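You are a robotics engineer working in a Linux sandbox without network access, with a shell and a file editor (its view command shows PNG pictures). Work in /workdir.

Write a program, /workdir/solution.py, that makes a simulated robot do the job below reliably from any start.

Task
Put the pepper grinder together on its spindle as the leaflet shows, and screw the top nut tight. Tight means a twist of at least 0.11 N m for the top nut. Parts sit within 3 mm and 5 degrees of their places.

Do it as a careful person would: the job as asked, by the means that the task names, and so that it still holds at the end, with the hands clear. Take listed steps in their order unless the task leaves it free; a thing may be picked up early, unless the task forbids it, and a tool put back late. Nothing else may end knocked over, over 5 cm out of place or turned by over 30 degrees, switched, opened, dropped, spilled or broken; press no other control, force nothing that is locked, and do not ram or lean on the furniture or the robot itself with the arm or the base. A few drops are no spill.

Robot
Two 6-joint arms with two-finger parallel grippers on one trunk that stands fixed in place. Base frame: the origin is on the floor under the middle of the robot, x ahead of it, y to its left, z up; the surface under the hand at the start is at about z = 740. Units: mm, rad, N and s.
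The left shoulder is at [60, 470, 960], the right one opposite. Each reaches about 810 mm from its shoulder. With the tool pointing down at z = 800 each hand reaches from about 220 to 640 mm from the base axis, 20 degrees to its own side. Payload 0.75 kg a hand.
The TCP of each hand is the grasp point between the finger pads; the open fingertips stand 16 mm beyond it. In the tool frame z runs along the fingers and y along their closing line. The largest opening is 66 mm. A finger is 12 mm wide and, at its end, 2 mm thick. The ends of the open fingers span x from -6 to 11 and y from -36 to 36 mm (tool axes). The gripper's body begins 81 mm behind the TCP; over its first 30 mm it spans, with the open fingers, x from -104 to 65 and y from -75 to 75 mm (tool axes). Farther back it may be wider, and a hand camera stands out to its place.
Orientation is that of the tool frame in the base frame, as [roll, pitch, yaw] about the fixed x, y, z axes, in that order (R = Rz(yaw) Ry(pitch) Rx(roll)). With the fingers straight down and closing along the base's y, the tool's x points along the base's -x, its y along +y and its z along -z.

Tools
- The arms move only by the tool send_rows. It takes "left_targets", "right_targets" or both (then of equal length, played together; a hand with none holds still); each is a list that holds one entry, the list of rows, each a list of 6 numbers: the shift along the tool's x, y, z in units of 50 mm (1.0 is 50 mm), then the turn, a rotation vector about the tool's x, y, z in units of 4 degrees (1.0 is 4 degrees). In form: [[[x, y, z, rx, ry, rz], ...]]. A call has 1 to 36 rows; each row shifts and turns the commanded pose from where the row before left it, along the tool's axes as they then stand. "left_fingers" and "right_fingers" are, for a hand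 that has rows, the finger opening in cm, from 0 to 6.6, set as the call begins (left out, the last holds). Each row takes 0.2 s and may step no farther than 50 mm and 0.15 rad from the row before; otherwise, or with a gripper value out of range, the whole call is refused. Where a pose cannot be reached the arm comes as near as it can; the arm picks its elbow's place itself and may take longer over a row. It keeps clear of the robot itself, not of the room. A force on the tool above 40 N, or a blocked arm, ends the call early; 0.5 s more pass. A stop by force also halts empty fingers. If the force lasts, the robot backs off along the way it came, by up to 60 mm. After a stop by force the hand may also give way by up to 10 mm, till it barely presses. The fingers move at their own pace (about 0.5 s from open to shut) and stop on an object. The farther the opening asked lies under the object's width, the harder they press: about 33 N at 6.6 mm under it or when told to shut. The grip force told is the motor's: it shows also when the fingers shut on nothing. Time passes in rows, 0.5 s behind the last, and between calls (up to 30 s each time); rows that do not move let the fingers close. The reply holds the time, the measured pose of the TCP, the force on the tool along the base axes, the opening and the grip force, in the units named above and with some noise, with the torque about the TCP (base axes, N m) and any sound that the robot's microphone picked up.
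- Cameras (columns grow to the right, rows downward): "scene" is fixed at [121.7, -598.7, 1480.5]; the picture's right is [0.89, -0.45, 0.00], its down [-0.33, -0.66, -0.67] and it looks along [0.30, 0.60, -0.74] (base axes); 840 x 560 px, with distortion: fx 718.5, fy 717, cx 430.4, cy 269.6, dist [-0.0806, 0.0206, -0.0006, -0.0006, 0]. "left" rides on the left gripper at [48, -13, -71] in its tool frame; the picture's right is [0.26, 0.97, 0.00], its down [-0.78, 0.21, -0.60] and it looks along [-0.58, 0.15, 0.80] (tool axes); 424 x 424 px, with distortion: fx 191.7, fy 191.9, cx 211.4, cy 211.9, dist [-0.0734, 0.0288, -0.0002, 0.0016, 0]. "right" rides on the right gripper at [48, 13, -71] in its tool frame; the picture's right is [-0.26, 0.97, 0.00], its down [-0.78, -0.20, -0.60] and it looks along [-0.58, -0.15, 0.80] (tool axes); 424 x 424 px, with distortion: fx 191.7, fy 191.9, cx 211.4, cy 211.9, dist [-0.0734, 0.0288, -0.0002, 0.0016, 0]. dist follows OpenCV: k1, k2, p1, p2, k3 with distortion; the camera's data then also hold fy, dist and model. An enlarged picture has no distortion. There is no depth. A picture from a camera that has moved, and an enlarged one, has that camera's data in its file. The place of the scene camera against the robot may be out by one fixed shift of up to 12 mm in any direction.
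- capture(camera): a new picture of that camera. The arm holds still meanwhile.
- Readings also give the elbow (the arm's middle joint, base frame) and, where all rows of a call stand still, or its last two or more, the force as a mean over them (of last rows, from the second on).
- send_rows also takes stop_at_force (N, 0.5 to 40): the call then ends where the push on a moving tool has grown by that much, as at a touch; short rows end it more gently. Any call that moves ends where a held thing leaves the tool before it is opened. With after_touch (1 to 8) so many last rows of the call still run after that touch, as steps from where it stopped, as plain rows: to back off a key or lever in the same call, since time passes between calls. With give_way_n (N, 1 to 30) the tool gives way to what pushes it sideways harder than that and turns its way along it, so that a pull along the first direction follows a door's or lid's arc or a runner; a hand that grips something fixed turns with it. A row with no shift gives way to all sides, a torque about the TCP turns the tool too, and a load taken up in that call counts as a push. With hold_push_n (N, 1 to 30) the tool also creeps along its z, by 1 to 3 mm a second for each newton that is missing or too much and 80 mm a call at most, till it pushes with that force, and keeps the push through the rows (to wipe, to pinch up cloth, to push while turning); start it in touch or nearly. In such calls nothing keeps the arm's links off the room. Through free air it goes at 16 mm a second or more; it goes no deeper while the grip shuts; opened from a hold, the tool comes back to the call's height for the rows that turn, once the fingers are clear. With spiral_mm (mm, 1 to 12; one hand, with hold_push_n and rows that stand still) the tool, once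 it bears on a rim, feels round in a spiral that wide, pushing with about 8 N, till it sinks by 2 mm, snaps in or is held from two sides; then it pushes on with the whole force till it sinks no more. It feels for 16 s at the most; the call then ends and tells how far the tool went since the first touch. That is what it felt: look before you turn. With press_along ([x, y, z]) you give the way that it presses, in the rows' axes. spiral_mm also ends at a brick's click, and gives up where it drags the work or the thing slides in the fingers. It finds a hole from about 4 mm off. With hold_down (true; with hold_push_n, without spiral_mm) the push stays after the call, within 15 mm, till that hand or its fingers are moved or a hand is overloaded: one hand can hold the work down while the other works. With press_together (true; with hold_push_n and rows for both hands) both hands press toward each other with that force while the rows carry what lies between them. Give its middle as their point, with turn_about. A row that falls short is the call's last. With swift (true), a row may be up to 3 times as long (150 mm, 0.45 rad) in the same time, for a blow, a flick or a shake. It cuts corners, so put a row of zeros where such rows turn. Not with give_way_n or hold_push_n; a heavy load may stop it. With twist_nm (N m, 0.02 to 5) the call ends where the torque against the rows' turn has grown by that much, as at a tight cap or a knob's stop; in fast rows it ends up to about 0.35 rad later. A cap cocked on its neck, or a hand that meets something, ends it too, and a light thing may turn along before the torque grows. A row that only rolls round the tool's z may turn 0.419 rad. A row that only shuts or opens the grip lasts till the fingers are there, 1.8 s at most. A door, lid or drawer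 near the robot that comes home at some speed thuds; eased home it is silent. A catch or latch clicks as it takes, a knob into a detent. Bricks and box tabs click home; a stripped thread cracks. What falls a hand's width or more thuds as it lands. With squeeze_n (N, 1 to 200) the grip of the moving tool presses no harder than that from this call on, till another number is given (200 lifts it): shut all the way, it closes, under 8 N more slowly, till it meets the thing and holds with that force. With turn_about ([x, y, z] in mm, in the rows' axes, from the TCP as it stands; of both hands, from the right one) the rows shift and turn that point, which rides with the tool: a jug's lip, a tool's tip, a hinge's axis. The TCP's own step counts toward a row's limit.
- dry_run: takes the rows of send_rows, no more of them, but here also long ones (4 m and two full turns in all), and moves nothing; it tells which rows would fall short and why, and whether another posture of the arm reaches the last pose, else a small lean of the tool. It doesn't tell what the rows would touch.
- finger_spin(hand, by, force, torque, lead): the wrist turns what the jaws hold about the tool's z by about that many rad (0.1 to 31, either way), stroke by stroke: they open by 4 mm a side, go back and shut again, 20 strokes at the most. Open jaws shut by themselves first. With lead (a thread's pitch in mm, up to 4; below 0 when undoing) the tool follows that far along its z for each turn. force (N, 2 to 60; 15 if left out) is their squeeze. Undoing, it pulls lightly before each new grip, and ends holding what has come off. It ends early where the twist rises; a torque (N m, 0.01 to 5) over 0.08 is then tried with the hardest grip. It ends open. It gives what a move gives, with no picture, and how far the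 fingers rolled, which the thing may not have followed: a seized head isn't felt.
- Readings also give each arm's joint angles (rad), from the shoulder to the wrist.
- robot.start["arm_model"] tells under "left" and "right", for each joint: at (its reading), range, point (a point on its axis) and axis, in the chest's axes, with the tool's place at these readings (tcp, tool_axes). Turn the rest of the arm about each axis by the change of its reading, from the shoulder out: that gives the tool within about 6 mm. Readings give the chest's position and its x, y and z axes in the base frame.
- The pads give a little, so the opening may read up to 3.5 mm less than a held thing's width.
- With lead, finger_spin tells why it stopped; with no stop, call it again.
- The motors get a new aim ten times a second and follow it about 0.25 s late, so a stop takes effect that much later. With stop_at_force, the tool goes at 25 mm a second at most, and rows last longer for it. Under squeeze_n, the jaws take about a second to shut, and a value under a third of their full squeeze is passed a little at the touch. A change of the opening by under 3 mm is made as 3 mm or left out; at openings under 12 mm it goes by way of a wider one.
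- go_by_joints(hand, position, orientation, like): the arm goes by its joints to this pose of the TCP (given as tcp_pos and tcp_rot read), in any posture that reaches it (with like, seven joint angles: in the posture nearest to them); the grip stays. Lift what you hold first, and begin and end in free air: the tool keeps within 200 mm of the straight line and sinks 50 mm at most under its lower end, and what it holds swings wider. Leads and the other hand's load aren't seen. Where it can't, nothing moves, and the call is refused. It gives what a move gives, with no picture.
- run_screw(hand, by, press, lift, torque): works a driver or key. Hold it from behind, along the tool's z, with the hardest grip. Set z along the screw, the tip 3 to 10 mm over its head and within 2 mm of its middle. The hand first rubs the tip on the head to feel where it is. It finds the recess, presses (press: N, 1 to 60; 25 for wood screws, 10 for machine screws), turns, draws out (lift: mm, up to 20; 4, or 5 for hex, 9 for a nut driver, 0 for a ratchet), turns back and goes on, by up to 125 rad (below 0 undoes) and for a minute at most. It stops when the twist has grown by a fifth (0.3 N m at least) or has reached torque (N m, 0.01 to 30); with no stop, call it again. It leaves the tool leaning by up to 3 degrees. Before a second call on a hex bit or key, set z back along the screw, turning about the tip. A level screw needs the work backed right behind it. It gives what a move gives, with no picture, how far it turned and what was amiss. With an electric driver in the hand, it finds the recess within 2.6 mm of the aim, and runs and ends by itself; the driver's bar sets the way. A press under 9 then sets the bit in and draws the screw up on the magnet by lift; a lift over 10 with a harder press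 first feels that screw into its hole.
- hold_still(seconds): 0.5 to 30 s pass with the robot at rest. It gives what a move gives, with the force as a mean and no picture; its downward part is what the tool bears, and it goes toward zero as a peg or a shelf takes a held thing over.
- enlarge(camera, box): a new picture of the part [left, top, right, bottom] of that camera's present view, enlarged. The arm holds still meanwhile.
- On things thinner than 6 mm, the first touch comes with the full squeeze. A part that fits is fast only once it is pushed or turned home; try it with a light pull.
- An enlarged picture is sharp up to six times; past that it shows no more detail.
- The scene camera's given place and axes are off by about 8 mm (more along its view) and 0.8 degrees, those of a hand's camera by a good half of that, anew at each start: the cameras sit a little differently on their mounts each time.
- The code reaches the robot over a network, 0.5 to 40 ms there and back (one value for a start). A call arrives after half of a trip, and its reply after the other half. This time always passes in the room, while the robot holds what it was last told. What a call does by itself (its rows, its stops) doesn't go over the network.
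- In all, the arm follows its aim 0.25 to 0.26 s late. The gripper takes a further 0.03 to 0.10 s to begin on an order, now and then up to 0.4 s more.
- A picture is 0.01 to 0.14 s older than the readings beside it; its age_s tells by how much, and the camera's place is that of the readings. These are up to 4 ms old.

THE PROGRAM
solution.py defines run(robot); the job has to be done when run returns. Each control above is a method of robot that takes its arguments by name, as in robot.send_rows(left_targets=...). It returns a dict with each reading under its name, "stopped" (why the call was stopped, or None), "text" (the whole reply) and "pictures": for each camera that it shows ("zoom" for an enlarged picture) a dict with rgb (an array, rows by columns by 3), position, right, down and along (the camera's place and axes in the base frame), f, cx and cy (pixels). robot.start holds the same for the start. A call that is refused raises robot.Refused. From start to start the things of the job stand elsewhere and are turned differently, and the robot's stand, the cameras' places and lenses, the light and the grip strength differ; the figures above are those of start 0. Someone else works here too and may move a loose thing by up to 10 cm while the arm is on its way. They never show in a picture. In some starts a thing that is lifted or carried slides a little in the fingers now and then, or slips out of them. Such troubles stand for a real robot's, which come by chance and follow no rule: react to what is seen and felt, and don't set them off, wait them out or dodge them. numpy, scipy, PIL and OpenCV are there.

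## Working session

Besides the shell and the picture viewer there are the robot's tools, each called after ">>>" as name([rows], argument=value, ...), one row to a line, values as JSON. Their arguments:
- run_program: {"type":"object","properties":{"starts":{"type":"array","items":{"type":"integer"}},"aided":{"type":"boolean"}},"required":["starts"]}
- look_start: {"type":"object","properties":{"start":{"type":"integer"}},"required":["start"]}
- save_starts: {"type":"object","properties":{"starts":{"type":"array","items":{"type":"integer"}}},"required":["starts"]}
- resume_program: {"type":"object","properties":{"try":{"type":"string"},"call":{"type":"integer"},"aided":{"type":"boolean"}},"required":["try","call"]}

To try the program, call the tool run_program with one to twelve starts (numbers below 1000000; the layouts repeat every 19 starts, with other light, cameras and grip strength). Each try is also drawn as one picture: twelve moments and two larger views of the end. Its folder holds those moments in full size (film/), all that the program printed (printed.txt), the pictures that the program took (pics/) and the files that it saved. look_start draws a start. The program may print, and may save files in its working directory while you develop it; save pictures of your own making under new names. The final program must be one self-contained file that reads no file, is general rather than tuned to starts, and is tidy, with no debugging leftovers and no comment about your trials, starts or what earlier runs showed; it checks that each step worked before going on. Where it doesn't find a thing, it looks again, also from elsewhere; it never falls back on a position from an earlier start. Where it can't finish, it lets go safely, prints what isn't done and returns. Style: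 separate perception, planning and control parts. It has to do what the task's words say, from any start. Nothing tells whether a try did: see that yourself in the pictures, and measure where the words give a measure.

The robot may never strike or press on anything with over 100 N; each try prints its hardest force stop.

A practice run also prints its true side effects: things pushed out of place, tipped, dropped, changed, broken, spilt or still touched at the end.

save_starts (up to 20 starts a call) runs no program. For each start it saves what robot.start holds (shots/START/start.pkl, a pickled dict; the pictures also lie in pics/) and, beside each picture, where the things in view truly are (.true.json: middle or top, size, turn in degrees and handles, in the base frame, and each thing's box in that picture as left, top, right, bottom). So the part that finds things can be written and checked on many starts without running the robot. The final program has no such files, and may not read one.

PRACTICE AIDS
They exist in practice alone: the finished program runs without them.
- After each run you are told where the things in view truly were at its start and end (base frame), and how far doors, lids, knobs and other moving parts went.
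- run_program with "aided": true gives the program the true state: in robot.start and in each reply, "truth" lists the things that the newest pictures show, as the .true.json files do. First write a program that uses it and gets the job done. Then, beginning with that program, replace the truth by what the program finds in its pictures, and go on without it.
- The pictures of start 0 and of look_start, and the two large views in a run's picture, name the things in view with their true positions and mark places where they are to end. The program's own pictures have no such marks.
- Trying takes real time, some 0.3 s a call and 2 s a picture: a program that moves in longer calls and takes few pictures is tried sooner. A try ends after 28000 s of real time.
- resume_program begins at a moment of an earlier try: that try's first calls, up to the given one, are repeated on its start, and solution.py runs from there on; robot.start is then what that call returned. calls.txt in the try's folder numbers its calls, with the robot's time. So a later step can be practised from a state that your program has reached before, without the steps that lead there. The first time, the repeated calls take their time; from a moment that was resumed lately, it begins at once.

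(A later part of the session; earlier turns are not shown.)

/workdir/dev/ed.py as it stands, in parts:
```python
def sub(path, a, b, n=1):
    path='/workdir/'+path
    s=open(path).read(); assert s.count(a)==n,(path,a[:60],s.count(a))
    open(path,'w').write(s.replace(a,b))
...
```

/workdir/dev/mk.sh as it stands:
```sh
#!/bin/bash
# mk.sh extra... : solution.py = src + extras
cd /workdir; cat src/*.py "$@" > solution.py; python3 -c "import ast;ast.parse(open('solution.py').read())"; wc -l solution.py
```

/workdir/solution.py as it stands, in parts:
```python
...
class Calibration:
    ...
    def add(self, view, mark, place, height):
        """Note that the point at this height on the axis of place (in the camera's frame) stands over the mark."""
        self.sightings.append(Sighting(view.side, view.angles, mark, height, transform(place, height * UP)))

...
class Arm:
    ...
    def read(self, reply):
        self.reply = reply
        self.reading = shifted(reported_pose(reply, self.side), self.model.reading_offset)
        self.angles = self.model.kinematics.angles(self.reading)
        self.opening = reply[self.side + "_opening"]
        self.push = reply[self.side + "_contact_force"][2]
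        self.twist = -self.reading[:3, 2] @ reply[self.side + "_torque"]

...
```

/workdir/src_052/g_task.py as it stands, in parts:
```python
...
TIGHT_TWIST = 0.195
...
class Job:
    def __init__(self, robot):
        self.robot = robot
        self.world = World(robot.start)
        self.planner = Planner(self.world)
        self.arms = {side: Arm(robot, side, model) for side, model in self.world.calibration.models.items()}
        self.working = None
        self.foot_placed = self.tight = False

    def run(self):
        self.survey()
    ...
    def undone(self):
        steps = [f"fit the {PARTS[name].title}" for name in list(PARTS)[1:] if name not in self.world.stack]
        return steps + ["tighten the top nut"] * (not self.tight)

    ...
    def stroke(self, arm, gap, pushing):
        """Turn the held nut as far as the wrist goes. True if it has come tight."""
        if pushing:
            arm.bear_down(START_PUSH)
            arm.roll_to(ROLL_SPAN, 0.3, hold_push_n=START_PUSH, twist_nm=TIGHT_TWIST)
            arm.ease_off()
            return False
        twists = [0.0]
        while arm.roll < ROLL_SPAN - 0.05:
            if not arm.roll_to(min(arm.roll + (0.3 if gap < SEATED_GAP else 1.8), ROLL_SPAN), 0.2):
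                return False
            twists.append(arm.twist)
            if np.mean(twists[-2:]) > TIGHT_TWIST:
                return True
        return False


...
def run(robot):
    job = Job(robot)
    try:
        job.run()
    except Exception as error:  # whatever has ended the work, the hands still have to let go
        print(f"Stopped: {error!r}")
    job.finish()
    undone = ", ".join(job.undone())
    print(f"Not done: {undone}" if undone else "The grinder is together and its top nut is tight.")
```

>>> run_program(starts=[130,131,132,133,134,135,136,137], aided=true)

```text
start 130: the program ran to its end; ended at 748 s after 705 calls; force stops 0; side effects: none; picture: runs/055_start130/film.png
truly, at the start (base frame, mm): pepper grinder foot middle [303.0, 270.0, 823.0], turned 146.0 degrees; cone burr middle [380.0, -63.0, 749.0], turned -6.0 degrees; ring burr middle [477.0, 55.0, 748.0], turned 173.0 degrees; spindle bush middle [409.0, 72.0, 752.0], turned 159.0 degrees; pepper grinder barrel middle [396.0, 181.0, 787.0], turned -135.0 degrees; spindle guide middle [359.0, -179.0, 747.0], turned -2.0 degrees; pepper grinder head middle [288.0, -16.0, 756.0], turned -135.0 degrees; brass collar middle [416.0, -105.0, 744.0], turned -147.0 degrees; top nut middle [287.0, -92.0, 750.0], turned -60.0 degrees; leaflet middle [616.0, 360.0, 873.0], turned 90.0 degrees; leaflet middle [624.0, -65.0, 873.0], turned -90.0 degrees; wooden gnome middle [610.0, 676.0, 766.0], turned 90.0 degrees; carousel candle middle [684.0, 651.0, 778.0], turned 90.0 degrees
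truly, at the end (base frame, mm): pepper grinder foot middle [344.0, 47.0, 823.0], turned 66.0 degrees; pepper grinder barrel middle [345.0, 46.0, 801.0], turned -120.0 degrees; spindle guide middle [344.0, 46.0, 849.0], turned -46.0 degrees; pepper grinder head middle [344.0, 47.0, 873.0], turned -164.0 degrees; brass collar middle [344.0, 47.0, 893.0], turned -173.0 degrees; top nut middle [344.0, 47.0, 907.0], turned -168.0 degrees; leaflet middle [616.0, 360.0, 873.0], turned 90.0 degrees
The grinder is together and its top nut is tight.

start 131: the program ran to its end; ended at 704 s after 666 calls; force stops 0; side effects: none; picture: runs/055_start131/film.png
truly, at the start (base frame, mm): pepper grinder foot middle [290.0, 213.0, 823.0], turned 167.0 degrees; cone burr middle [304.0, 131.0, 749.0], turned -37.0 degrees; ring burr middle [398.0, -45.0, 748.0], turned -9.0 degrees; spindle bush middle [361.0, 338.0, 752.0], turned -144.0 degrees; pepper grinder barrel middle [416.0, 276.0, 787.0], turned 61.0 degrees; spindle guide middle [467.0, 50.0, 747.0], turned -142.0 degrees; pepper grinder head middle [281.0, 387.0, 756.0], turned -29.0 degrees; brass collar middle [409.0, 177.0, 744.0], turned -88.0 degrees; top nut middle [393.0, -147.0, 750.0], turned -167.0 degrees; leaflet middle [624.0, 35.0, 873.0], turned -90.0 degrees; leaflet middle [616.0, 460.0, 873.0], turned 90.0 degrees
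truly, at the end (base frame, mm): pepper grinder foot middle [319.0, 7.0, 823.0], turned 140.0 degrees; pepper grinder barrel middle [318.0, 6.0, 801.0], turned -27.0 degrees; spindle guide middle [318.0, 7.0, 849.0], turned 159.0 degrees; pepper grinder head middle [319.0, 6.0, 873.0], turned 33.0 degrees; brass collar middle [319.0, 6.0, 893.0], turned 179.0 degrees; top nut middle [319.0, 7.0, 907.0], turned 166.0 degrees; leaflet middle [616.0, 460.0, 873.0], turned 90.0 degrees
Setback: the cone burr is not where it was
The grinder is together and its top nut is tight.

start 132: the program ran to its end; ended at 760 s after 703 calls; force stops 0; side effects: none; picture: runs/055_start132/film.png
truly, at the start (base frame, mm): pepper grinder foot middle [300.0, 92.0, 823.0], turned -21.0 degrees; cone burr middle [328.0, 310.0, 749.0], turned -52.0 degrees; ring burr middle [302.0, 12.0, 748.0], turned 130.0 degrees; spindle bush middle [431.0, -73.0, 752.0], turned 82.0 degrees; pepper grinder barrel middle [381.0, 111.0, 787.0], turned -89.0 degrees; spindle guide middle [445.0, -143.0, 747.0], turned 28.0 degrees; pepper grinder head middle [415.0, 33.0, 756.0], turned 21.0 degrees; brass collar middle [300.0, -153.0, 744.0], turned 48.0 degrees; top nut middle [269.0, -220.0, 750.0], turned -138.0 degrees; leaflet middle [624.0, -65.0, 873.0], turned -90.0 degrees; leaflet middle [616.0, 360.0, 873.0], turned 90.0 degrees
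truly, at the end (base frame, mm): pepper grinder foot middle [369.0, -37.0, 823.0], turned -31.0 degrees; pepper grinder barrel middle [368.0, -36.0, 801.0], turned -79.0 degrees; spindle guide middle [369.0, -36.0, 849.0], turned 6.0 degrees; pepper grinder head middle [369.0, -37.0, 873.0], turned 52.0 degrees; brass collar middle [369.0, -37.0, 893.0], turned 146.0 degrees; top nut middle [369.0, -37.0, 907.0], turned -156.0 degrees
Setback: the top nut sits askew in the fingers
The grinder is together and its top nut is tight.

start 133: the program ran to its end; ended at 722 s after 708 calls; force stops 0; side effects: none; picture: runs/055_start133/film.png
truly, at the start (base frame, mm): pepper grinder foot middle [365.0, -232.0, 823.0], turned 71.0 degrees; cone burr middle [375.0, 82.0, 749.0], turned -31.0 degrees; ring burr middle [383.0, 151.0, 748.0], turned 47.0 degrees; spindle bush middle [439.0, 180.0, 752.0], turned -103.0 degrees; pepper grinder barrel middle [354.0, -19.0, 787.0], turned 121.0 degrees; spindle guide middle [459.0, -281.0, 747.0], turned -118.0 degrees; pepper grinder head middle [455.0, -135.0, 756.0], turned -163.0 degrees; brass collar middle [534.0, 24.0, 744.0], turned -46.0 degrees; top nut middle [462.0, -18.0, 750.0], turned 127.0 degrees; leaflet middle [674.0, -165.0, 873.0], turned -90.0 degrees
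truly, at the end (base frame, mm): pepper grinder foot middle [356.0, -120.0, 823.0], turned 72.0 degrees; pepper grinder barrel middle [356.0, -119.0, 801.0], turned -141.0 degrees; spindle guide middle [356.0, -120.0, 849.0], turned -140.0 degrees; pepper grinder head middle [356.0, -120.0, 873.0], turned 124.0 degrees; brass collar middle [357.0, -120.0, 893.0], turned -87.0 degrees; top nut middle [356.0, -120.0, 907.0], turned 8.0 degrees
The grinder is together and its top nut is tight.

start 134: the program ran to its end; ended at 687 s after 639 calls; force stops 0; side effects: none; picture: runs/055_start134/film.png
truly, at the start (base frame, mm): pepper grinder foot middle [432.0, -123.0, 823.0], turned 78.0 degrees; cone burr middle [454.0, 38.0, 749.0], turned -13.0 degrees; ring burr middle [349.0, 104.0, 748.0], turned 73.0 degrees; spindle bush middle [337.0, 22.0, 752.0], turned 64.0 degrees; pepper grinder barrel middle [424.0, 141.0, 787.0], turned 17.0 degrees; spindle guide middle [276.0, -190.0, 747.0], turned -118.0 degrees; pepper grinder head middle [367.0, 280.0, 756.0], turned -106.0 degrees; brass collar middle [475.0, -243.0, 744.0], turned 159.0 degrees; top nut middle [382.0, -19.0, 750.0], turned 21.0 degrees; leaflet middle [616.0, 360.0, 873.0], turned 90.0 degrees; leaflet middle [624.0, -65.0, 873.0], turned -90.0 degrees
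truly, at the end (base frame, mm): pepper grinder foot middle [319.0, -110.0, 823.0], turned 70.0 degrees; pepper grinder barrel middle [319.0, -110.0, 801.0], turned 31.0 degrees; spindle guide middle [319.0, -110.0, 849.0], turned -179.0 degrees; pepper grinder head middle [319.0, -110.0, 873.0], turned 145.0 degrees; brass collar middle [319.0, -110.0, 893.0], turned -142.0 degrees; top nut middle [319.0, -110.0, 907.0], turned 18.0 degrees; leaflet middle [616.0, 360.0, 873.0], turned 90.0 degrees
Setback: the head is not where it was
The grinder is together and its top nut is tight.

start 135: the program ran to its end; ended at 779 s after 725 calls; force stops 0; side effects: none; picture: runs/055_start135/film.png
truly, at the start (base frame, mm): pepper grinder foot middle [340.0, 161.0, 823.0], turned -146.0 degrees; cone burr middle [486.0, 37.0, 749.0], turned -58.0 degrees; ring burr middle [481.0, -183.0, 748.0], turned 147.0 degrees; spindle bush middle [462.0, 176.0, 752.0], turned -172.0 degrees; pepper grinder barrel middle [448.0, 417.0, 787.0], turned 173.0 degrees; spindle guide middle [392.0, -183.0, 747.0], turned -132.0 degrees; pepper grinder head middle [497.0, 320.0, 756.0], turned 5.0 degrees; brass collar middle [535.0, -28.0, 744.0], turned -61.0 degrees; top nut middle [532.0, 136.0, 750.0], turned 123.0 degrees; leaflet middle [674.0, -15.0, 873.0], turned -90.0 degrees; leaflet middle [666.0, 410.0, 873.0], turned 90.0 degrees
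truly, at the end (base frame, mm): pepper grinder foot middle [381.0, 46.0, 823.0], turned -172.0 degrees; pepper grinder barrel middle [382.0, 45.0, 801.0], turned 171.0 degrees; spindle guide middle [381.0, 45.0, 849.0], turned -176.0 degrees; pepper grinder head middle [381.0, 45.0, 873.0], turned 18.0 degrees; brass collar middle [381.0, 45.0, 893.0], turned -41.0 degrees; top nut middle [381.0, 46.0, 907.0], turned 149.0 degrees
Setback: the left hand was stopped on its way
Setback: the top nut slipped out of the fingers
Setback: the top nut has slid down in the fingers
The grinder is together and its top nut is tight.

start 136: the program ran to its end; ended at 699 s after 685 calls; force stops 0; side effects: none; picture: runs/055_start136/film.png
truly, at the start (base frame, mm): pepper grinder foot middle [451.0, -107.0, 823.0], turned 143.0 degrees; cone burr middle [337.0, -277.0, 749.0], turned -127.0 degrees; ring burr middle [452.0, 137.0, 748.0], turned -158.0 degrees; spindle bush middle [345.0, -21.0, 752.0], turned -116.0 degrees; pepper grinder barrel middle [332.0, 124.0, 787.0], turned -81.0 degrees; spindle guide middle [342.0, -117.0, 747.0], turned 50.0 degrees; pepper grinder head middle [408.0, 24.0, 756.0], turned 157.0 degrees; brass collar middle [479.0, -4.0, 744.0], turned 5.0 degrees; top nut middle [428.0, -315.0, 750.0], turned -94.0 degrees; leaflet middle [674.0, -115.0, 873.0], turned -90.0 degrees; leaflet middle [666.0, 310.0, 873.0], turned 90.0 degrees
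truly, at the end (base frame, mm): pepper grinder foot middle [430.0, -73.0, 823.0], turned 88.0 degrees; pepper grinder barrel middle [429.0, -72.0, 801.0], turned -126.0 degrees; spindle guide middle [430.0, -73.0, 849.0], turned 115.0 degrees; pepper grinder head middle [430.0, -73.0, 873.0], turned -173.0 degrees; brass collar middle [430.0, -73.0, 893.0], turned 10.0 degrees; top nut middle [430.0, -73.0, 907.0], turned -160.0 degrees
Setback: the fingers did not get hold of the cone burr
The grinder is together and its top nut is tight.

start 137: the program ran to its end; ended at 722 s after 692 calls; force stops 0; side effects: none; picture: runs/055_start137/film.png
truly, at the start (base frame, mm): pepper grinder foot middle [413.0, -79.0, 823.0], turned -168.0 degrees; cone burr middle [349.0, 215.0, 749.0], turned -23.0 degrees; ring burr middle [523.0, 2.0, 748.0], turned 78.0 degrees; spindle bush middle [309.0, -21.0, 752.0], turned 127.0 degrees; pepper grinder barrel middle [373.0, 120.0, 787.0], turned 156.0 degrees; spindle guide middle [421.0, -225.0, 747.0], turned 1.0 degrees; pepper grinder head middle [484.0, 193.0, 756.0], turned 66.0 degrees; brass collar middle [388.0, -3.0, 744.0], turned 85.0 degrees; top nut middle [423.0, 41.0, 750.0], turned -64.0 degrees; leaflet middle [666.0, 310.0, 873.0], turned 90.0 degrees; leaflet middle [674.0, -115.0, 873.0], turned -90.0 degrees
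truly, at the end (base frame, mm): pepper grinder foot middle [408.0, -82.0, 823.0], turned -176.0 degrees; pepper grinder barrel middle [408.0, -81.0, 801.0], turned 113.0 degrees; spindle guide middle [409.0, -82.0, 849.0], turned 81.0 degrees; pepper grinder head middle [408.0, -82.0, 873.0], turned -4.0 degrees; brass collar middle [408.0, -82.0, 893.0], turned 50.0 degrees; top nut middle [408.0, -82.0, 907.0], turned 173.0 degrees
The grinder is together and its top nut is tight.
```

```bash
cd /workdir && dev/mk.sh && python3 - <<'EOF'
import ast,re,collections
s=open('solution.py').read(); t=ast.parse(s)
names=collections.Counter(re.findall(r'[A-Za-z_][A-Za-z_0-9]*',s))
defs=set()
for n in ast.walk(t):
    if isinstance(n,(ast.FunctionDef,ast.ClassDef)): defs.add(n.name)
    if isinstance(n,ast.Name) and isinstance(n.ctx,ast.Store): defs.add(n.id)
    if isinstance(n,ast.Attribute) and isinstance(n.ctx,ast.Store): defs.add(n.attr)
    if isinstance(n,ast.alias): defs.add(n.asname or n.name)
print('used once:',[d for d in defs if names[d]<2])
for f in ast.walk(t):
    if isinstance(f,ast.FunctionDef):
        loads={n.id for n in ast.walk(f) if isinstance(n,ast.Name) and isinstance(n.ctx,ast.Load)}
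        un=[a.arg for a in f.args.args if a.arg not in loads and a.arg!='self']+[n.id for n in ast.walk(f) if isinstance(n,ast.Name) and isinstance(n.ctx,ast.Store) and n.id not in loads and n.id!='_']
        if un: print(f.name,un)
EOF
grep -nE "open\(|pickle|truth|import |print\(|sleep" solution.py; grep -niE "trial|earlier|run [0-9]|start [0-9]|debug|TODO|practice" solution.py; awk 'length>120' solution.py; sed -n 300,345p src/e_plan.py
```

```text
2359 solution.py
used once: []
5:import contextlib
6:import copy
7:import itertools
8:from collections import namedtuple
10:import cv2
11:import numpy as np
12:from scipy.optimize import least_squares
13:from scipy.spatial.transform import Rotation
1800:                print(f"Setback: {setback}")
2356:        print(f"Stopped: {error!r}")
2359:    print(f"Not done: {undone}" if undone else "The grinder is together and its top nut is tight.")

    def steadying(self, side, foot):
        """The best grasp of the fitted barrel from the hand's own side."""
        tools = steady_poses(foot, hand_turn(-SIDES[side] * np.radians(np.arange(70, 140, 5)), STEADY_TILT))
        costs = np.max([hardship(self.strain(side, each, 1.8), self.clearance(side, each, FULL_OPENING, []))
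                        for each in (tools, backed_off(tools))], 0)
        return Grasp(costs.min(), side, tools[costs.argmin()])

    def turning(self, side, foot):
        """The grasp of the nut on the spindle at the start of a stroke."""
        waist = np.arctan2(*(foot[:3, 3] - self.models[side].kinematics.shoulder)[1::-1])
        rotations = hand_turn(waist + ROLL_SPAN * np.linspace(1, -1, 9), 0)
        tools = grip_poses("nut", shifted(foot, PARTS["nut"].seat * UP), rotations)
        strain = self.strain(side, shifted(tools, hover_height("nut") * UP))
        return Grasp(hardship(strain, self.clearance(side, tools, open_width("nut"), [])).max(), side, tools[0])

    def tightening(self, foot):
        """The best grasps of the nut by one hand and of the barrel by the other."""
        pairs = [(self.turning(one, foot), self.steadying(other, foot)) for one, other in itertools.permutations(SIDES)]
        return min(pairs, key=lambda pair: pair[0].cost + pair[1].cost)

    def room_at(self, name, spots):
        """How far the part would be from the nearest other thing at each of these spots."""
        gaps = [np.linalg.norm(spots - post[:2], axis=1) - post[2] for post in self.posts(self.world.bodies(name))]
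        return np.min(gaps + [self.world.wall - spots[:, 0]], 0) - SOLIDS[name].radius

    def free_spots(self, name, count):
        """Roomy spots among the parts, near the middle between the arms and away from the edges, the best first."""
        spots = self.world.grid(8, SOLIDS[name].radius)
        room = self.room_at(name, spots)
        merit = np.minimum(room, 42) + 0.3 * np.minimum(self.world.inset(spots), 95)
        merit -= 0.7 * np.maximum(spots[:, 0] - 380, 0) + 0.15 * np.abs(spots[:, 1])
        merit[room < 12] = -np.inf
        chosen = []
        while len(chosen) < count and np.isfinite(merit.max(initial=-np.inf)):
            chosen.append(spots[merit.argmax()])
            merit[np.linalg.norm(spots - chosen[-1], axis=1) < 35] = -np.inf
        return [standing(spot) for spot in chosen]

    def job_cost(self, foot):
        """The cost of the rest of the job with the foot at this place; a part that needs a new grip counts high."""
        total = 2 * sum(grasp.cost for grasp in self.tightening(foot)) + 12 * self.exposure(foot[:3, 3])
        names = [name for name in PARTS if name in self.world.places and name != "foot"]
        for index, name in enumerate(names):
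            place, bodies = self.world.places[name], self.world.bodies("foot", *self.world.stack, *names[:index + 1])
            cost = self.fitting(name, place, foot, bodies).cost
```

>>> run_program(starts=[200,201,202,203,204,205,206,207])

```text
start 200: the program ran to its end; ended at 704 s after 674 calls; force stops 0; side effects: none; picture: runs/056_start200/film.png
truly, at the start (base frame, mm): pepper grinder foot middle [380.0, 135.0, 823.0], turned 50.0 degrees; cone burr middle [409.0, 30.0, 749.0], turned -81.0 degrees; ring burr middle [331.0, -215.0, 748.0], turned 85.0 degrees; spindle bush middle [478.0, 43.0, 752.0], turned 119.0 degrees; pepper grinder barrel middle [449.0, 274.0, 787.0], turned 95.0 degrees; spindle guide middle [428.0, -217.0, 747.0], turned 142.0 degrees; pepper grinder head middle [476.0, -102.0, 756.0], turned -128.0 degrees; brass collar middle [394.0, -126.0, 744.0], turned -149.0 degrees; top nut middle [329.0, -76.0, 750.0], turned 103.0 degrees; leaflet middle [674.0, -115.0, 873.0], turned -90.0 degrees; leaflet middle [666.0, 310.0, 873.0], turned 90.0 degrees
truly, at the end (base frame, mm): pepper grinder foot middle [386.0, -37.0, 823.0], turned 34.0 degrees; pepper grinder barrel middle [386.0, -36.0, 801.0], turned 128.0 degrees; spindle guide middle [386.0, -36.0, 849.0], turned -150.0 degrees; pepper grinder head middle [386.0, -36.0, 873.0], turned -167.0 degrees; brass collar middle [387.0, -36.0, 893.0], turned 157.0 degrees; top nut middle [386.0, -37.0, 907.0], turned -90.0 degrees
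Setback: the spindle bush is not where it was
The grinder is together and its top nut is tight.

start 201: the program ran to its end; ended at 783 s after 709 calls; force stops 0; side effects: none; picture: runs/056_start201/film.png
truly, at the start (base frame, mm): pepper grinder foot middle [429.0, 18.0, 823.0], turned 94.0 degrees; cone burr middle [354.0, 116.0, 749.0], turned -3.0 degrees; ring burr middle [331.0, -204.0, 748.0], turned -64.0 degrees; spindle bush middle [438.0, 168.0, 752.0], turned 38.0 degrees; pepper grinder barrel middle [416.0, 239.0, 787.0], turned 176.0 degrees; spindle guide middle [454.0, -69.0, 747.0], turned -119.0 degrees; pepper grinder head middle [524.0, 306.0, 756.0], turned 79.0 degrees; brass collar middle [489.0, 154.0, 744.0], turned -25.0 degrees; top nut middle [461.0, 94.0, 750.0], turned -100.0 degrees; leaflet middle [674.0, -15.0, 873.0], turned -90.0 degrees
truly, at the end (base frame, mm): pepper grinder foot middle [382.0, 41.0, 823.0], turned 88.0 degrees; pepper grinder barrel middle [381.0, 41.0, 801.0], turned -159.0 degrees; spindle guide middle [382.0, 40.0, 849.0], turned -126.0 degrees; pepper grinder head middle [382.0, 40.0, 873.0], turned -37.0 degrees; brass collar middle [382.0, 40.0, 893.0], turned 12.0 degrees; top nut middle [382.0, 41.0, 907.0], turned 122.0 degrees
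Setback: the fingers did not get hold of the cone burr
Setback: the cone burr slipped out of the fingers
The grinder is together and its top nut is tight.

start 202: the program ran to its end; ended at 683 s after 636 calls; force stops 0; side effects: none; picture: runs/056_start202/film.png
truly, at the start (base frame, mm): pepper grinder foot middle [310.0, 104.0, 823.0], turned 166.0 degrees; cone burr middle [264.0, -336.0, 749.0], turned 45.0 degrees; ring burr middle [306.0, 24.0, 748.0], turned -128.0 degrees; spindle bush middle [286.0, -44.0, 752.0], turned -12.0 degrees; pepper grinder barrel middle [292.0, 226.0, 787.0], turned -23.0 degrees; spindle guide middle [417.0, -290.0, 747.0], turned -62.0 degrees; pepper grinder head middle [403.0, -19.0, 756.0], turned -15.0 degrees; brass collar middle [384.0, -174.0, 744.0], turned -33.0 degrees; top nut middle [307.0, -163.0, 750.0], turned 102.0 degrees; leaflet middle [574.0, -165.0, 873.0], turned -90.0 degrees; leaflet middle [566.0, 260.0, 873.0], turned 90.0 degrees
truly, at the end (base frame, mm): pepper grinder foot middle [313.0, 103.0, 823.0], turned 162.0 degrees; pepper grinder barrel middle [313.0, 103.0, 801.0], turned -63.0 degrees; spindle guide middle [313.0, 103.0, 849.0], turned 42.0 degrees; pepper grinder head middle [313.0, 102.0, 873.0], turned 16.0 degrees; brass collar middle [313.0, 102.0, 893.0], turned 47.0 degrees; top nut middle [313.0, 103.0, 907.0], turned 6.0 degrees; leaflet middle [566.0, 260.0, 873.0], turned 90.0 degrees; wooden gnome middle [560.0, 576.0, 766.0], turned 90.0 degrees; wooden snowman middle [560.0, 638.0, 763.0], turned 90.0 degrees
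The grinder is together and its top nut is tight.

start 203: the program ran to its end; ended at 721 s after 705 calls; force stops 0; side effects: none; picture: runs/056_start203/film.png
truly, at the start (base frame, mm): pepper grinder foot middle [346.0, -307.0, 823.0], turned -32.0 degrees; cone burr middle [486.0, -128.0, 749.0], turned -48.0 degrees; ring burr middle [496.0, -284.0, 748.0], turned -79.0 degrees; spindle bush middle [364.0, 77.0, 752.0], turned 85.0 degrees; pepper grinder barrel middle [347.0, -139.0, 787.0], turned 155.0 degrees; spindle guide middle [504.0, -54.0, 747.0], turned 4.0 degrees; pepper grinder head middle [471.0, 124.0, 756.0], turned 179.0 degrees; brass collar middle [534.0, -229.0, 744.0], turned 173.0 degrees; top nut middle [469.0, -217.0, 750.0], turned -51.0 degrees; leaflet middle [674.0, -165.0, 873.0], turned -90.0 degrees
truly, at the end (base frame, mm): pepper grinder foot middle [378.0, -45.0, 823.0], turned -58.0 degrees; pepper grinder barrel middle [378.0, -44.0, 801.0], turned 125.0 degrees; spindle guide middle [378.0, -45.0, 849.0], turned 28.0 degrees; pepper grinder head middle [379.0, -45.0, 873.0], turned 125.0 degrees; brass collar middle [379.0, -46.0, 893.0], turned -122.0 degrees; top nut middle [378.0, -45.0, 907.0], turned -107.0 degrees
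The grinder is together and its top nut is tight.

start 204: the program ran to its end; ended at 809 s after 748 calls; force stops 0; side effects: none; picture: runs/056_start204/film.png
truly, at the start (base frame, mm): pepper grinder foot middle [463.0, 100.0, 823.0], turned 67.0 degrees; cone burr middle [470.0, 367.0, 749.0], turned 43.0 degrees; ring burr middle [290.0, -25.0, 748.0], turned -84.0 degrees; spindle bush middle [278.0, 182.0, 752.0], turned -63.0 degrees; pepper grinder barrel middle [429.0, 291.0, 787.0], turned 97.0 degrees; spindle guide middle [423.0, -53.0, 747.0], turned 159.0 degrees; pepper grinder head middle [337.0, 120.0, 756.0], turned -110.0 degrees; brass collar middle [321.0, -179.0, 744.0], turned -96.0 degrees; top nut middle [271.0, 80.0, 750.0], turned -159.0 degrees; leaflet middle [616.0, 410.0, 873.0], turned 90.0 degrees; leaflet middle [624.0, -15.0, 873.0], turned -90.0 degrees
truly, at the end (base frame, mm): pepper grinder foot middle [364.0, 27.0, 823.0], turned 27.0 degrees; pepper grinder barrel middle [365.0, 27.0, 801.0], turned -96.0 degrees; spindle guide middle [364.0, 27.0, 849.0], turned 137.0 degrees; pepper grinder head middle [364.0, 27.0, 873.0], turned -57.0 degrees; brass collar middle [364.0, 27.0, 893.0], turned -172.0 degrees; top nut middle [364.0, 27.0, 907.0], turned -67.0 degrees
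Setback: the barrel has slid down in the fingers
Setback: the spindle guide hangs over its seat
The grinder is together and its top nut is tight.

start 205: the program ran to its end; ended at 789 s after 731 calls; force stops 0; side effects: none; picture: runs/056_start205/film.png
truly, at the start (base frame, mm): pepper grinder foot middle [371.0, -146.0, 823.0], turned -6.0 degrees; cone burr middle [327.0, 167.0, 749.0], turned -135.0 degrees; ring burr middle [511.0, -186.0, 748.0], turned 136.0 degrees; spindle bush middle [457.0, 250.0, 752.0], turned -142.0 degrees; pepper grinder barrel middle [431.0, 33.0, 787.0], turned -170.0 degrees; spindle guide middle [360.0, -32.0, 747.0], turned 179.0 degrees; pepper grinder head middle [336.0, 46.0, 756.0], turned -54.0 degrees; brass collar middle [299.0, -32.0, 744.0], turned -138.0 degrees; top nut middle [506.0, 49.0, 750.0], turned -28.0 degrees; leaflet middle [674.0, -15.0, 873.0], turned -90.0 degrees
truly, at the end (base frame, mm): pepper grinder foot middle [405.0, -112.0, 823.0], turned -13.0 degrees; pepper grinder barrel middle [405.0, -111.0, 801.0], turned -171.0 degrees; spindle guide middle [405.0, -112.0, 849.0], turned -91.0 degrees; pepper grinder head middle [405.0, -112.0, 873.0], turned -64.0 degrees; brass collar middle [405.0, -113.0, 893.0], turned -67.0 degrees; top nut middle [405.0, -112.0, 907.0], turned -117.0 degrees
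The grinder is together and its top nut is tight.

start 206: the program ran to its end; ended at 748 s after 694 calls; force stops 0; side effects: none; picture: runs/056_start206/film.png
truly, at the start (base frame, mm): pepper grinder foot middle [303.0, 270.0, 823.0], turned 146.0 degrees; cone burr middle [380.0, -63.0, 749.0], turned -6.0 degrees; ring burr middle [477.0, 55.0, 748.0], turned 173.0 degrees; spindle bush middle [409.0, 72.0, 752.0], turned 159.0 degrees; pepper grinder barrel middle [396.0, 181.0, 787.0], turned -135.0 degrees; spindle guide middle [359.0, -179.0, 747.0], turned -2.0 degrees; pepper grinder head middle [288.0, -16.0, 756.0], turned -135.0 degrees; brass collar middle [416.0, -105.0, 744.0], turned -147.0 degrees; top nut middle [287.0, -92.0, 750.0], turned -60.0 degrees; leaflet middle [624.0, -65.0, 873.0], turned -90.0 degrees; leaflet middle [616.0, 360.0, 873.0], turned 90.0 degrees
truly, at the end (base frame, mm): pepper grinder foot middle [347.0, 44.0, 823.0], turned 120.0 degrees; pepper grinder barrel middle [348.0, 43.0, 801.0], turned -118.0 degrees; spindle guide middle [347.0, 43.0, 849.0], turned -45.0 degrees; pepper grinder head middle [347.0, 43.0, 873.0], turned -167.0 degrees; brass collar middle [347.0, 43.0, 893.0], turned -170.0 degrees; top nut middle [347.0, 44.0, 907.0], turned -117.0 degrees; leaflet middle [616.0, 360.0, 873.0], turned 90.0 degrees
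The grinder is together and its top nut is tight.

start 207: the program ran to its end; ended at 743 s after 711 calls; force stops 0; side effects: none; picture: runs/056_start207/film.png
truly, at the start (base frame, mm): pepper grinder foot middle [290.0, 213.0, 823.0], turned 167.0 degrees; cone burr middle [304.0, 131.0, 749.0], turned -37.0 degrees; ring burr middle [398.0, -45.0, 748.0], turned -9.0 degrees; spindle bush middle [361.0, 338.0, 752.0], turned -144.0 degrees; pepper grinder barrel middle [415.0, 276.0, 787.0], turned 61.0 degrees; spindle guide middle [467.0, 50.0, 747.0], turned -142.0 degrees; pepper grinder head middle [281.0, 388.0, 756.0], turned -29.0 degrees; brass collar middle [409.0, 177.0, 744.0], turned -88.0 degrees; top nut middle [393.0, -147.0, 750.0], turned -167.0 degrees; leaflet middle [616.0, 460.0, 873.0], turned 90.0 degrees; leaflet middle [624.0, 35.0, 873.0], turned -90.0 degrees
truly, at the end (base frame, mm): pepper grinder foot middle [318.0, 5.0, 823.0], turned 151.0 degrees; pepper grinder barrel middle [318.0, 5.0, 801.0], turned -20.0 degrees; spindle guide middle [318.0, 5.0, 849.0], turned 166.0 degrees; pepper grinder head middle [318.0, 5.0, 873.0], turned 17.0 degrees; brass collar middle [318.0, 5.0, 893.0], turned -179.0 degrees; top nut middle [318.0, 5.0, 907.0], turned 176.0 degrees; leaflet middle [616.0, 460.0, 873.0], turned 90.0 degrees
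The grinder is together and its top nut is tight.
```

View /workdir/runs/056_start204/film.png

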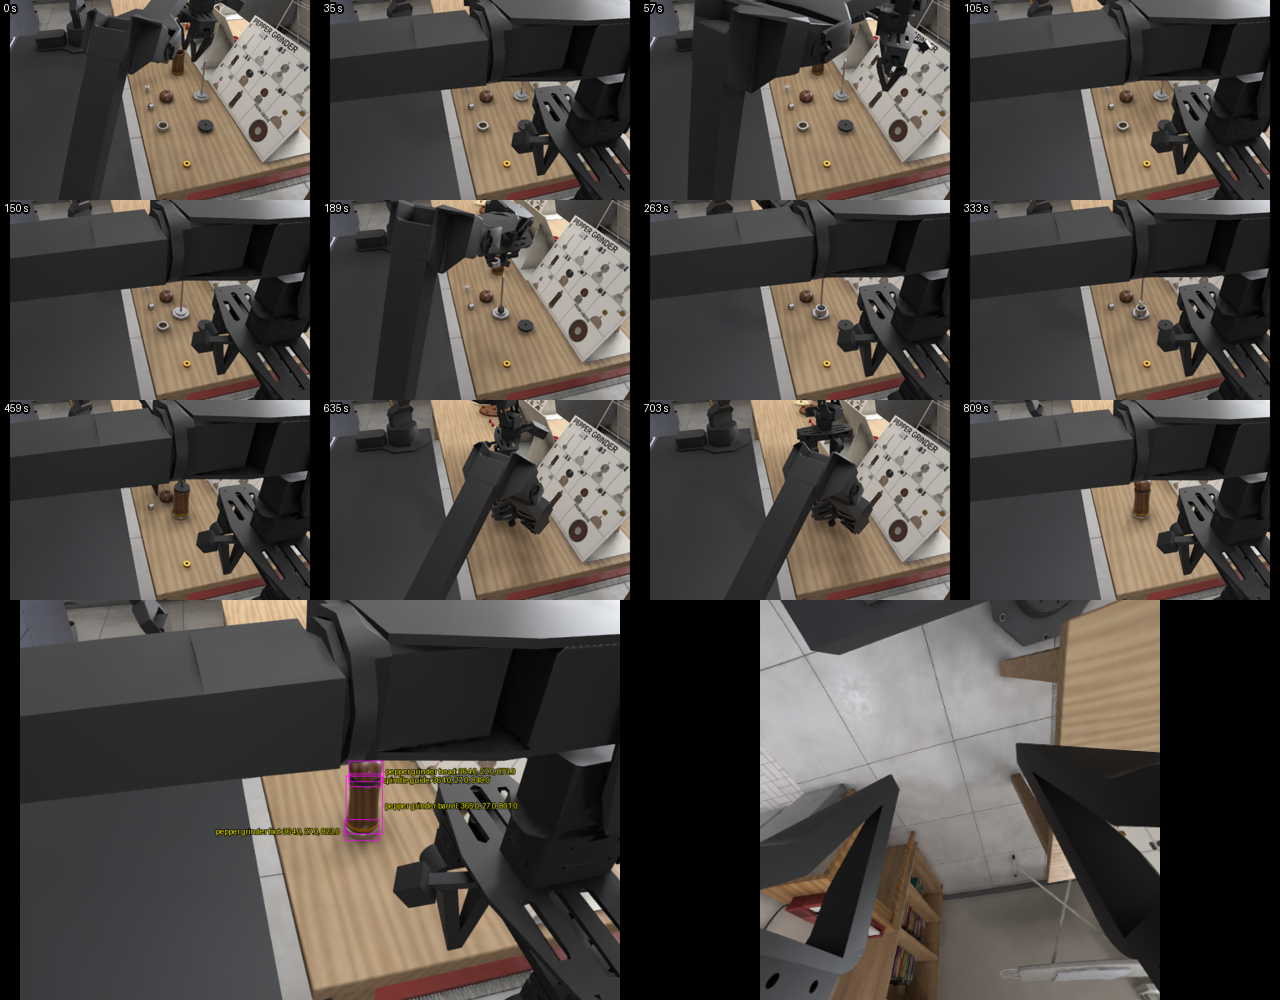

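```bash
cd /workdir && ls runs/056_start204 runs/056_start204/film; ls runs/056_start204/pics | wc -l; ls runs/056_start204/pics | tail -5; tail -22 runs/056_start204/calls.txt | cut -c1-260; cat runs/056_start204/printed.txt
```

```text
runs/056_start204:
calls.txt
film
film.png
pics
printed.txt
solution.py

runs/056_start204/film:
00_0s.png
01_35s.png
02_57s.png
03_105s.png
04_150s.png
05_189s.png
06_263s.png
07_333s.png
08_459s.png
09_635s.png
10_703s.png
11_809s.png
578
793_left.png
794_zoom.json
794_zoom.png
795_zoom.json
795_zoom.png
727 778.7 s send_rows
728 779.6 s send_rows
729 780.5 s send_rows
730 781.5 s send_rows
731 782.4 s send_rows
732 783.3 s send_rows
733 784.3 s send_rows
734 785.3 s send_rows
735 786.2 s send_rows
736 787.2 s send_rows
737 788.1 s send_rows
738 789.3 s send_rows
739 790.4 s send_rows
740 793.3 s send_rows
741 793.3 s capture
742 793.4 s enlarge
743 793.5 s enlarge
744 794.7 s send_rows
745 796.2 s send_rows
746 803.7 s send_rows
747 804.8 s send_rows
748 808.8 s send_rows
Setback: the barrel has slid down in the fingers
Setback: the spindle guide hangs over its seat
The grinder is together and its top nut is tight.
```

```bash
cd /workdir && python3 - <<'EOF'
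exec(open('/workdir/dev/ed.py').read())
p='src/g_task.py'
sub(p,'''        self.foot_placed = self.tight = False
''','''        self.foot_placed = self.tight = False
        self.twist = 0.0
''')
sub(p,'''            twists.append(arm.twist)
            if np.mean(twists[-2:]) > TIGHT_TWIST:
                return True
''','''            twists.append(arm.twist)
            self.twist = np.mean(twists[-2:])
            if self.twist > TIGHT_TWIST:
                return True
''')
sub(p,'''    undone = ", ".join(job.undone())
    print(f"Not done: {undone}" if undone else "The grinder is together and its top nut is tight.")''',
'''    if job.undone():
        print("Not done:", ", ".join(job.undone()))
    else:
        print(f"The grinder is together, and its top nut is tightened with {job.twist:.2f} N m.")''')
EOF
awk 'length>120' src/*.py; tail -c 400 src/g_task.py | cat -A | tail -3; dev/mk.sh dev/dbg.py
```

```text
        print("Not done:", ", ".join(job.undone()))$
    else:$
        print(f"The grinder is together, and its top nut is tightened with {job.twist:.2f} N m.")$
2472 solution.py
```

>>> run_program(starts=[138,139,140,141,142,143,144,145], aided=true)

```text
start 138: the program ran to its end; ended at 671 s after 634 calls; force stops 0; side effects: none; picture: runs/057_start138/film.png
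truly, at the start (base frame, mm): pepper grinder foot middle [476.0, -84.0, 823.0], turned 37.0 degrees; cone burr middle [307.0, 53.0, 749.0], turned 55.0 degrees; ring burr middle [390.0, -54.0, 748.0], turned -144.0 degrees; spindle bush middle [445.0, 101.0, 752.0], turned -66.0 degrees; pepper grinder barrel middle [399.0, 20.0, 787.0], turned -18.0 degrees; spindle guide middle [502.0, -241.0, 747.0], turned 34.0 degrees; pepper grinder head middle [364.0, 158.0, 756.0], turned 125.0 degrees; brass collar middle [381.0, -119.0, 744.0], turned 158.0 degrees; top nut middle [391.0, -325.0, 750.0], turned -14.0 degrees; leaflet middle [674.0, -115.0, 873.0], turned -90.0 degrees
truly, at the end (base frame, mm): pepper grinder foot middle [324.0, -18.0, 823.0], turned -23.0 degrees; pepper grinder barrel middle [325.0, -19.0, 801.0], turned 19.0 degrees; spindle guide middle [324.0, -18.0, 849.0], turned 86.0 degrees; pepper grinder head middle [324.0, -18.0, 873.0], turned 37.0 degrees; brass collar middle [324.0, -18.0, 893.0], turned 127.0 degrees; top nut middle [324.0, -18.0, 907.0], turned -49.0 degrees
The grinder is together, and its top nut is tightened with 0.21 N m.

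start 139: the program ran to its end; ended at 740 s after 714 calls; force stops 0; side effects: none; picture: runs/057_start139/film.png
truly, at the start (base frame, mm): pepper grinder foot middle [410.0, -124.0, 823.0], turned 58.0 degrees; cone burr middle [481.0, 39.0, 749.0], turned 88.0 degrees; ring burr middle [425.0, -204.0, 748.0], turned 172.0 degrees; spindle bush middle [392.0, 3.0, 752.0], turned 57.0 degrees; pepper grinder barrel middle [428.0, 124.0, 787.0], turned 63.0 degrees; spindle guide middle [313.0, -176.0, 747.0], turned -150.0 degrees; pepper grinder head middle [384.0, 265.0, 756.0], turned -160.0 degrees; brass collar middle [481.0, -112.0, 744.0], turned 150.0 degrees; top nut middle [487.0, -34.0, 750.0], turned 3.0 degrees; leaflet middle [674.0, -65.0, 873.0], turned -90.0 degrees
truly, at the end (base frame, mm): pepper grinder foot middle [383.0, 63.0, 823.0], turned 34.0 degrees; pepper grinder barrel middle [382.0, 64.0, 801.0], turned 87.0 degrees; spindle guide middle [382.0, 64.0, 849.0], turned 165.0 degrees; pepper grinder head middle [382.0, 64.0, 873.0], turned 129.0 degrees; brass collar middle [382.0, 64.0, 893.0], turned 123.0 degrees; top nut middle [383.0, 63.0, 907.0], turned 121.0 degrees
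Setback: the cone burr slipped out of the fingers
The grinder is together, and its top nut is tightened with 0.25 N m.

start 140: the program ran to its end; ended at 683 s after 657 calls; force stops 0; side effects: none; picture: runs/057_start140/film.png
truly, at the start (base frame, mm): pepper grinder foot middle [414.0, -36.0, 823.0], turned 120.0 degrees; cone burr middle [489.0, 191.0, 749.0], turned 134.0 degrees; ring burr middle [316.0, 152.0, 748.0], turned 153.0 degrees; spindle bush middle [342.0, -88.0, 752.0], turned -90.0 degrees; pepper grinder barrel middle [390.0, 106.0, 787.0], turned 91.0 degrees; spindle guide middle [380.0, -157.0, 747.0], turned -102.0 degrees; pepper grinder head middle [409.0, 329.0, 756.0], turned -63.0 degrees; brass collar middle [294.0, 227.0, 744.0], turned -113.0 degrees; top nut middle [411.0, 175.0, 750.0], turned 163.0 degrees; leaflet middle [624.0, -15.0, 873.0], turned -90.0 degrees; leaflet middle [616.0, 410.0, 873.0], turned 90.0 degrees
truly, at the end (base frame, mm): pepper grinder foot middle [357.0, 41.0, 823.0], turned 126.0 degrees; pepper grinder barrel middle [358.0, 41.0, 801.0], turned 113.0 degrees; spindle guide middle [358.0, 41.0, 849.0], turned -34.0 degrees; pepper grinder head middle [358.0, 40.0, 873.0], turned -33.0 degrees; brass collar middle [358.0, 40.0, 893.0], turned 179.0 degrees; top nut middle [357.0, 41.0, 907.0], turned 130.0 degrees; leaflet middle [616.0, 410.0, 873.0], turned 90.0 degrees
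The grinder is together, and its top nut is tightened with 0.23 N m.

start 141: the program ran to its end; ended at 746 s after 706 calls; force stops 0; side effects: none; picture: runs/057_start141/film.png
truly, at the start (base frame, mm): pepper grinder foot middle [479.0, -49.0, 823.0], turned -157.0 degrees; cone burr middle [585.0, 183.0, 749.0], turned -98.0 degrees; ring burr middle [395.0, -37.0, 748.0], turned -1.0 degrees; spindle bush middle [360.0, 210.0, 752.0], turned 137.0 degrees; pepper grinder barrel middle [490.0, 92.0, 787.0], turned -8.0 degrees; spindle guide middle [581.0, 29.0, 747.0], turned -109.0 degrees; pepper grinder head middle [489.0, 226.0, 756.0], turned 40.0 degrees; brass collar middle [486.0, -237.0, 744.0], turned 26.0 degrees; top nut middle [454.0, -125.0, 750.0], turned -88.0 degrees; leaflet middle [716.0, 360.0, 873.0], turned 90.0 degrees; leaflet middle [724.0, -65.0, 873.0], turned -90.0 degrees
truly, at the end (base frame, mm): pepper grinder foot middle [412.0, 81.0, 823.0], turned -125.0 degrees; pepper grinder barrel middle [412.0, 81.0, 801.0], turned 59.0 degrees; spindle guide middle [411.0, 81.0, 849.0], turned -173.0 degrees; pepper grinder head middle [412.0, 81.0, 873.0], turned 67.0 degrees; brass collar middle [412.0, 81.0, 893.0], turned 129.0 degrees; top nut middle [412.0, 81.0, 907.0], turned 33.0 degrees
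Setback: the top nut sits askew in the fingers
The grinder is together, and its top nut is tightened with 0.24 N m.

start 142: the program ran to its end; ended at 760 s after 710 calls; force stops 0; side effects: none; picture: runs/057_start142/film.png
truly, at the start (base frame, mm): pepper grinder foot middle [511.0, -172.0, 823.0], turned -173.0 degrees; cone burr middle [530.0, -29.0, 749.0], turned 23.0 degrees; ring burr middle [405.0, 94.0, 748.0], turned 121.0 degrees; spindle bush middle [417.0, 28.0, 752.0], turned -90.0 degrees; pepper grinder barrel middle [490.0, 49.0, 787.0], turned -141.0 degrees; spindle guide middle [390.0, -242.0, 747.0], turned 31.0 degrees; pepper grinder head middle [549.0, 176.0, 756.0], turned -153.0 degrees; brass collar middle [490.0, -255.0, 744.0], turned -111.0 degrees; top nut middle [450.0, -75.0, 750.0], turned 41.0 degrees
truly, at the end (base frame, mm): pepper grinder foot middle [394.0, -38.0, 823.0], turned -174.0 degrees; pepper grinder barrel middle [394.0, -37.0, 801.0], turned -143.0 degrees; spindle guide middle [394.0, -38.0, 849.0], turned 109.0 degrees; pepper grinder head middle [394.0, -38.0, 873.0], turned 146.0 degrees; brass collar middle [394.0, -38.0, 893.0], turned -43.0 degrees; top nut middle [394.0, -38.0, 907.0], turned -123.0 degrees
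The grinder is together, and its top nut is tightened with 0.21 N m.

start 143: the program ran to its end; ended at 760 s after 719 calls; force stops 0; side effects: none; picture: runs/057_start143/film.png
truly, at the start (base frame, mm): pepper grinder foot middle [380.0, 135.0, 823.0], turned 50.0 degrees; cone burr middle [409.0, 30.0, 749.0], turned -81.0 degrees; ring burr middle [331.0, -215.0, 748.0], turned 85.0 degrees; spindle bush middle [478.0, 43.0, 752.0], turned 119.0 degrees; pepper grinder barrel middle [449.0, 274.0, 787.0], turned 95.0 degrees; spindle guide middle [428.0, -217.0, 747.0], turned 142.0 degrees; pepper grinder head middle [476.0, -102.0, 756.0], turned -128.0 degrees; brass collar middle [394.0, -126.0, 744.0], turned -149.0 degrees; top nut middle [329.0, -76.0, 750.0], turned 103.0 degrees; leaflet middle [674.0, -115.0, 873.0], turned -90.0 degrees
truly, at the end (base frame, mm): pepper grinder foot middle [386.0, -38.0, 823.0], turned 41.0 degrees; pepper grinder barrel middle [385.0, -37.0, 801.0], turned 101.0 degrees; spindle guide middle [385.0, -37.0, 849.0], turned -150.0 degrees; pepper grinder head middle [385.0, -37.0, 873.0], turned -169.0 degrees; brass collar middle [386.0, -37.0, 893.0], turned 159.0 degrees; top nut middle [386.0, -38.0, 907.0], turned -85.0 degrees
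The grinder is together, and its top nut is tightened with 0.25 N m.

start 144: the program ran to its end; ended at 715 s after 678 calls; force stops 0; side effects: none; picture: runs/057_start144/film.png
truly, at the start (base frame, mm): pepper grinder foot middle [429.0, 18.0, 823.0], turned 94.0 degrees; cone burr middle [354.0, 116.0, 749.0], turned -3.0 degrees; ring burr middle [331.0, -205.0, 748.0], turned -64.0 degrees; spindle bush middle [438.0, 168.0, 752.0], turned 38.0 degrees; pepper grinder barrel middle [416.0, 239.0, 787.0], turned 176.0 degrees; spindle guide middle [453.0, -69.0, 747.0], turned -119.0 degrees; pepper grinder head middle [524.0, 306.0, 756.0], turned 79.0 degrees; brass collar middle [489.0, 154.0, 744.0], turned -25.0 degrees; top nut middle [461.0, 93.0, 750.0], turned -100.0 degrees; leaflet middle [674.0, -15.0, 873.0], turned -90.0 degrees; leaflet middle [666.0, 410.0, 873.0], turned 90.0 degrees
truly, at the end (base frame, mm): pepper grinder foot middle [394.0, 38.0, 823.0], turned 15.0 degrees; pepper grinder barrel middle [394.0, 39.0, 801.0], turned -165.0 degrees; spindle guide middle [394.0, 39.0, 849.0], turned -175.0 degrees; pepper grinder head middle [394.0, 38.0, 873.0], turned -23.0 degrees; brass collar middle [394.0, 38.0, 893.0], turned -1.0 degrees; top nut middle [394.0, 38.0, 907.0], turned 34.0 degrees
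Setback: the spindle guide is not where it was
The grinder is together, and its top nut is tightened with 0.28 N m.

start 145: the program ran to its end; ended at 727 s after 652 calls; force stops 0; side effects: none; picture: runs/057_start145/film.png
truly, at the start (base frame, mm): pepper grinder foot middle [310.0, 104.0, 823.0], turned 166.0 degrees; cone burr middle [264.0, -336.0, 749.0], turned 45.0 degrees; ring burr middle [306.0, 24.0, 748.0], turned -128.0 degrees; spindle bush middle [286.0, -44.0, 752.0], turned -12.0 degrees; pepper grinder barrel middle [292.0, 226.0, 787.0], turned -23.0 degrees; spindle guide middle [417.0, -290.0, 747.0], turned -62.0 degrees; pepper grinder head middle [403.0, -19.0, 756.0], turned -15.0 degrees; brass collar middle [384.0, -174.0, 744.0], turned -34.0 degrees; top nut middle [307.0, -163.0, 750.0], turned 102.0 degrees; leaflet middle [574.0, -165.0, 873.0], turned -90.0 degrees; leaflet middle [566.0, 260.0, 873.0], turned 90.0 degrees
truly, at the end (base frame, mm): pepper grinder foot middle [314.0, 100.0, 823.0], turned 163.0 degrees; pepper grinder barrel middle [315.0, 100.0, 801.0], turned -63.0 degrees; spindle guide middle [315.0, 100.0, 849.0], turned 35.0 degrees; pepper grinder head middle [315.0, 99.0, 873.0], turned 16.0 degrees; brass collar middle [315.0, 99.0, 893.0], turned 38.0 degrees; top nut middle [314.0, 100.0, 907.0], turned -100.0 degrees; leaflet middle [566.0, 260.0, 873.0], turned 90.0 degrees; wooden gnome middle [560.0, 576.0, 766.0], turned 90.0 degrees; wooden snowman middle [560.0, 638.0, 763.0], turned 90.0 degrees
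The grinder is together, and its top nut is tightened with 0.21 N m.
```

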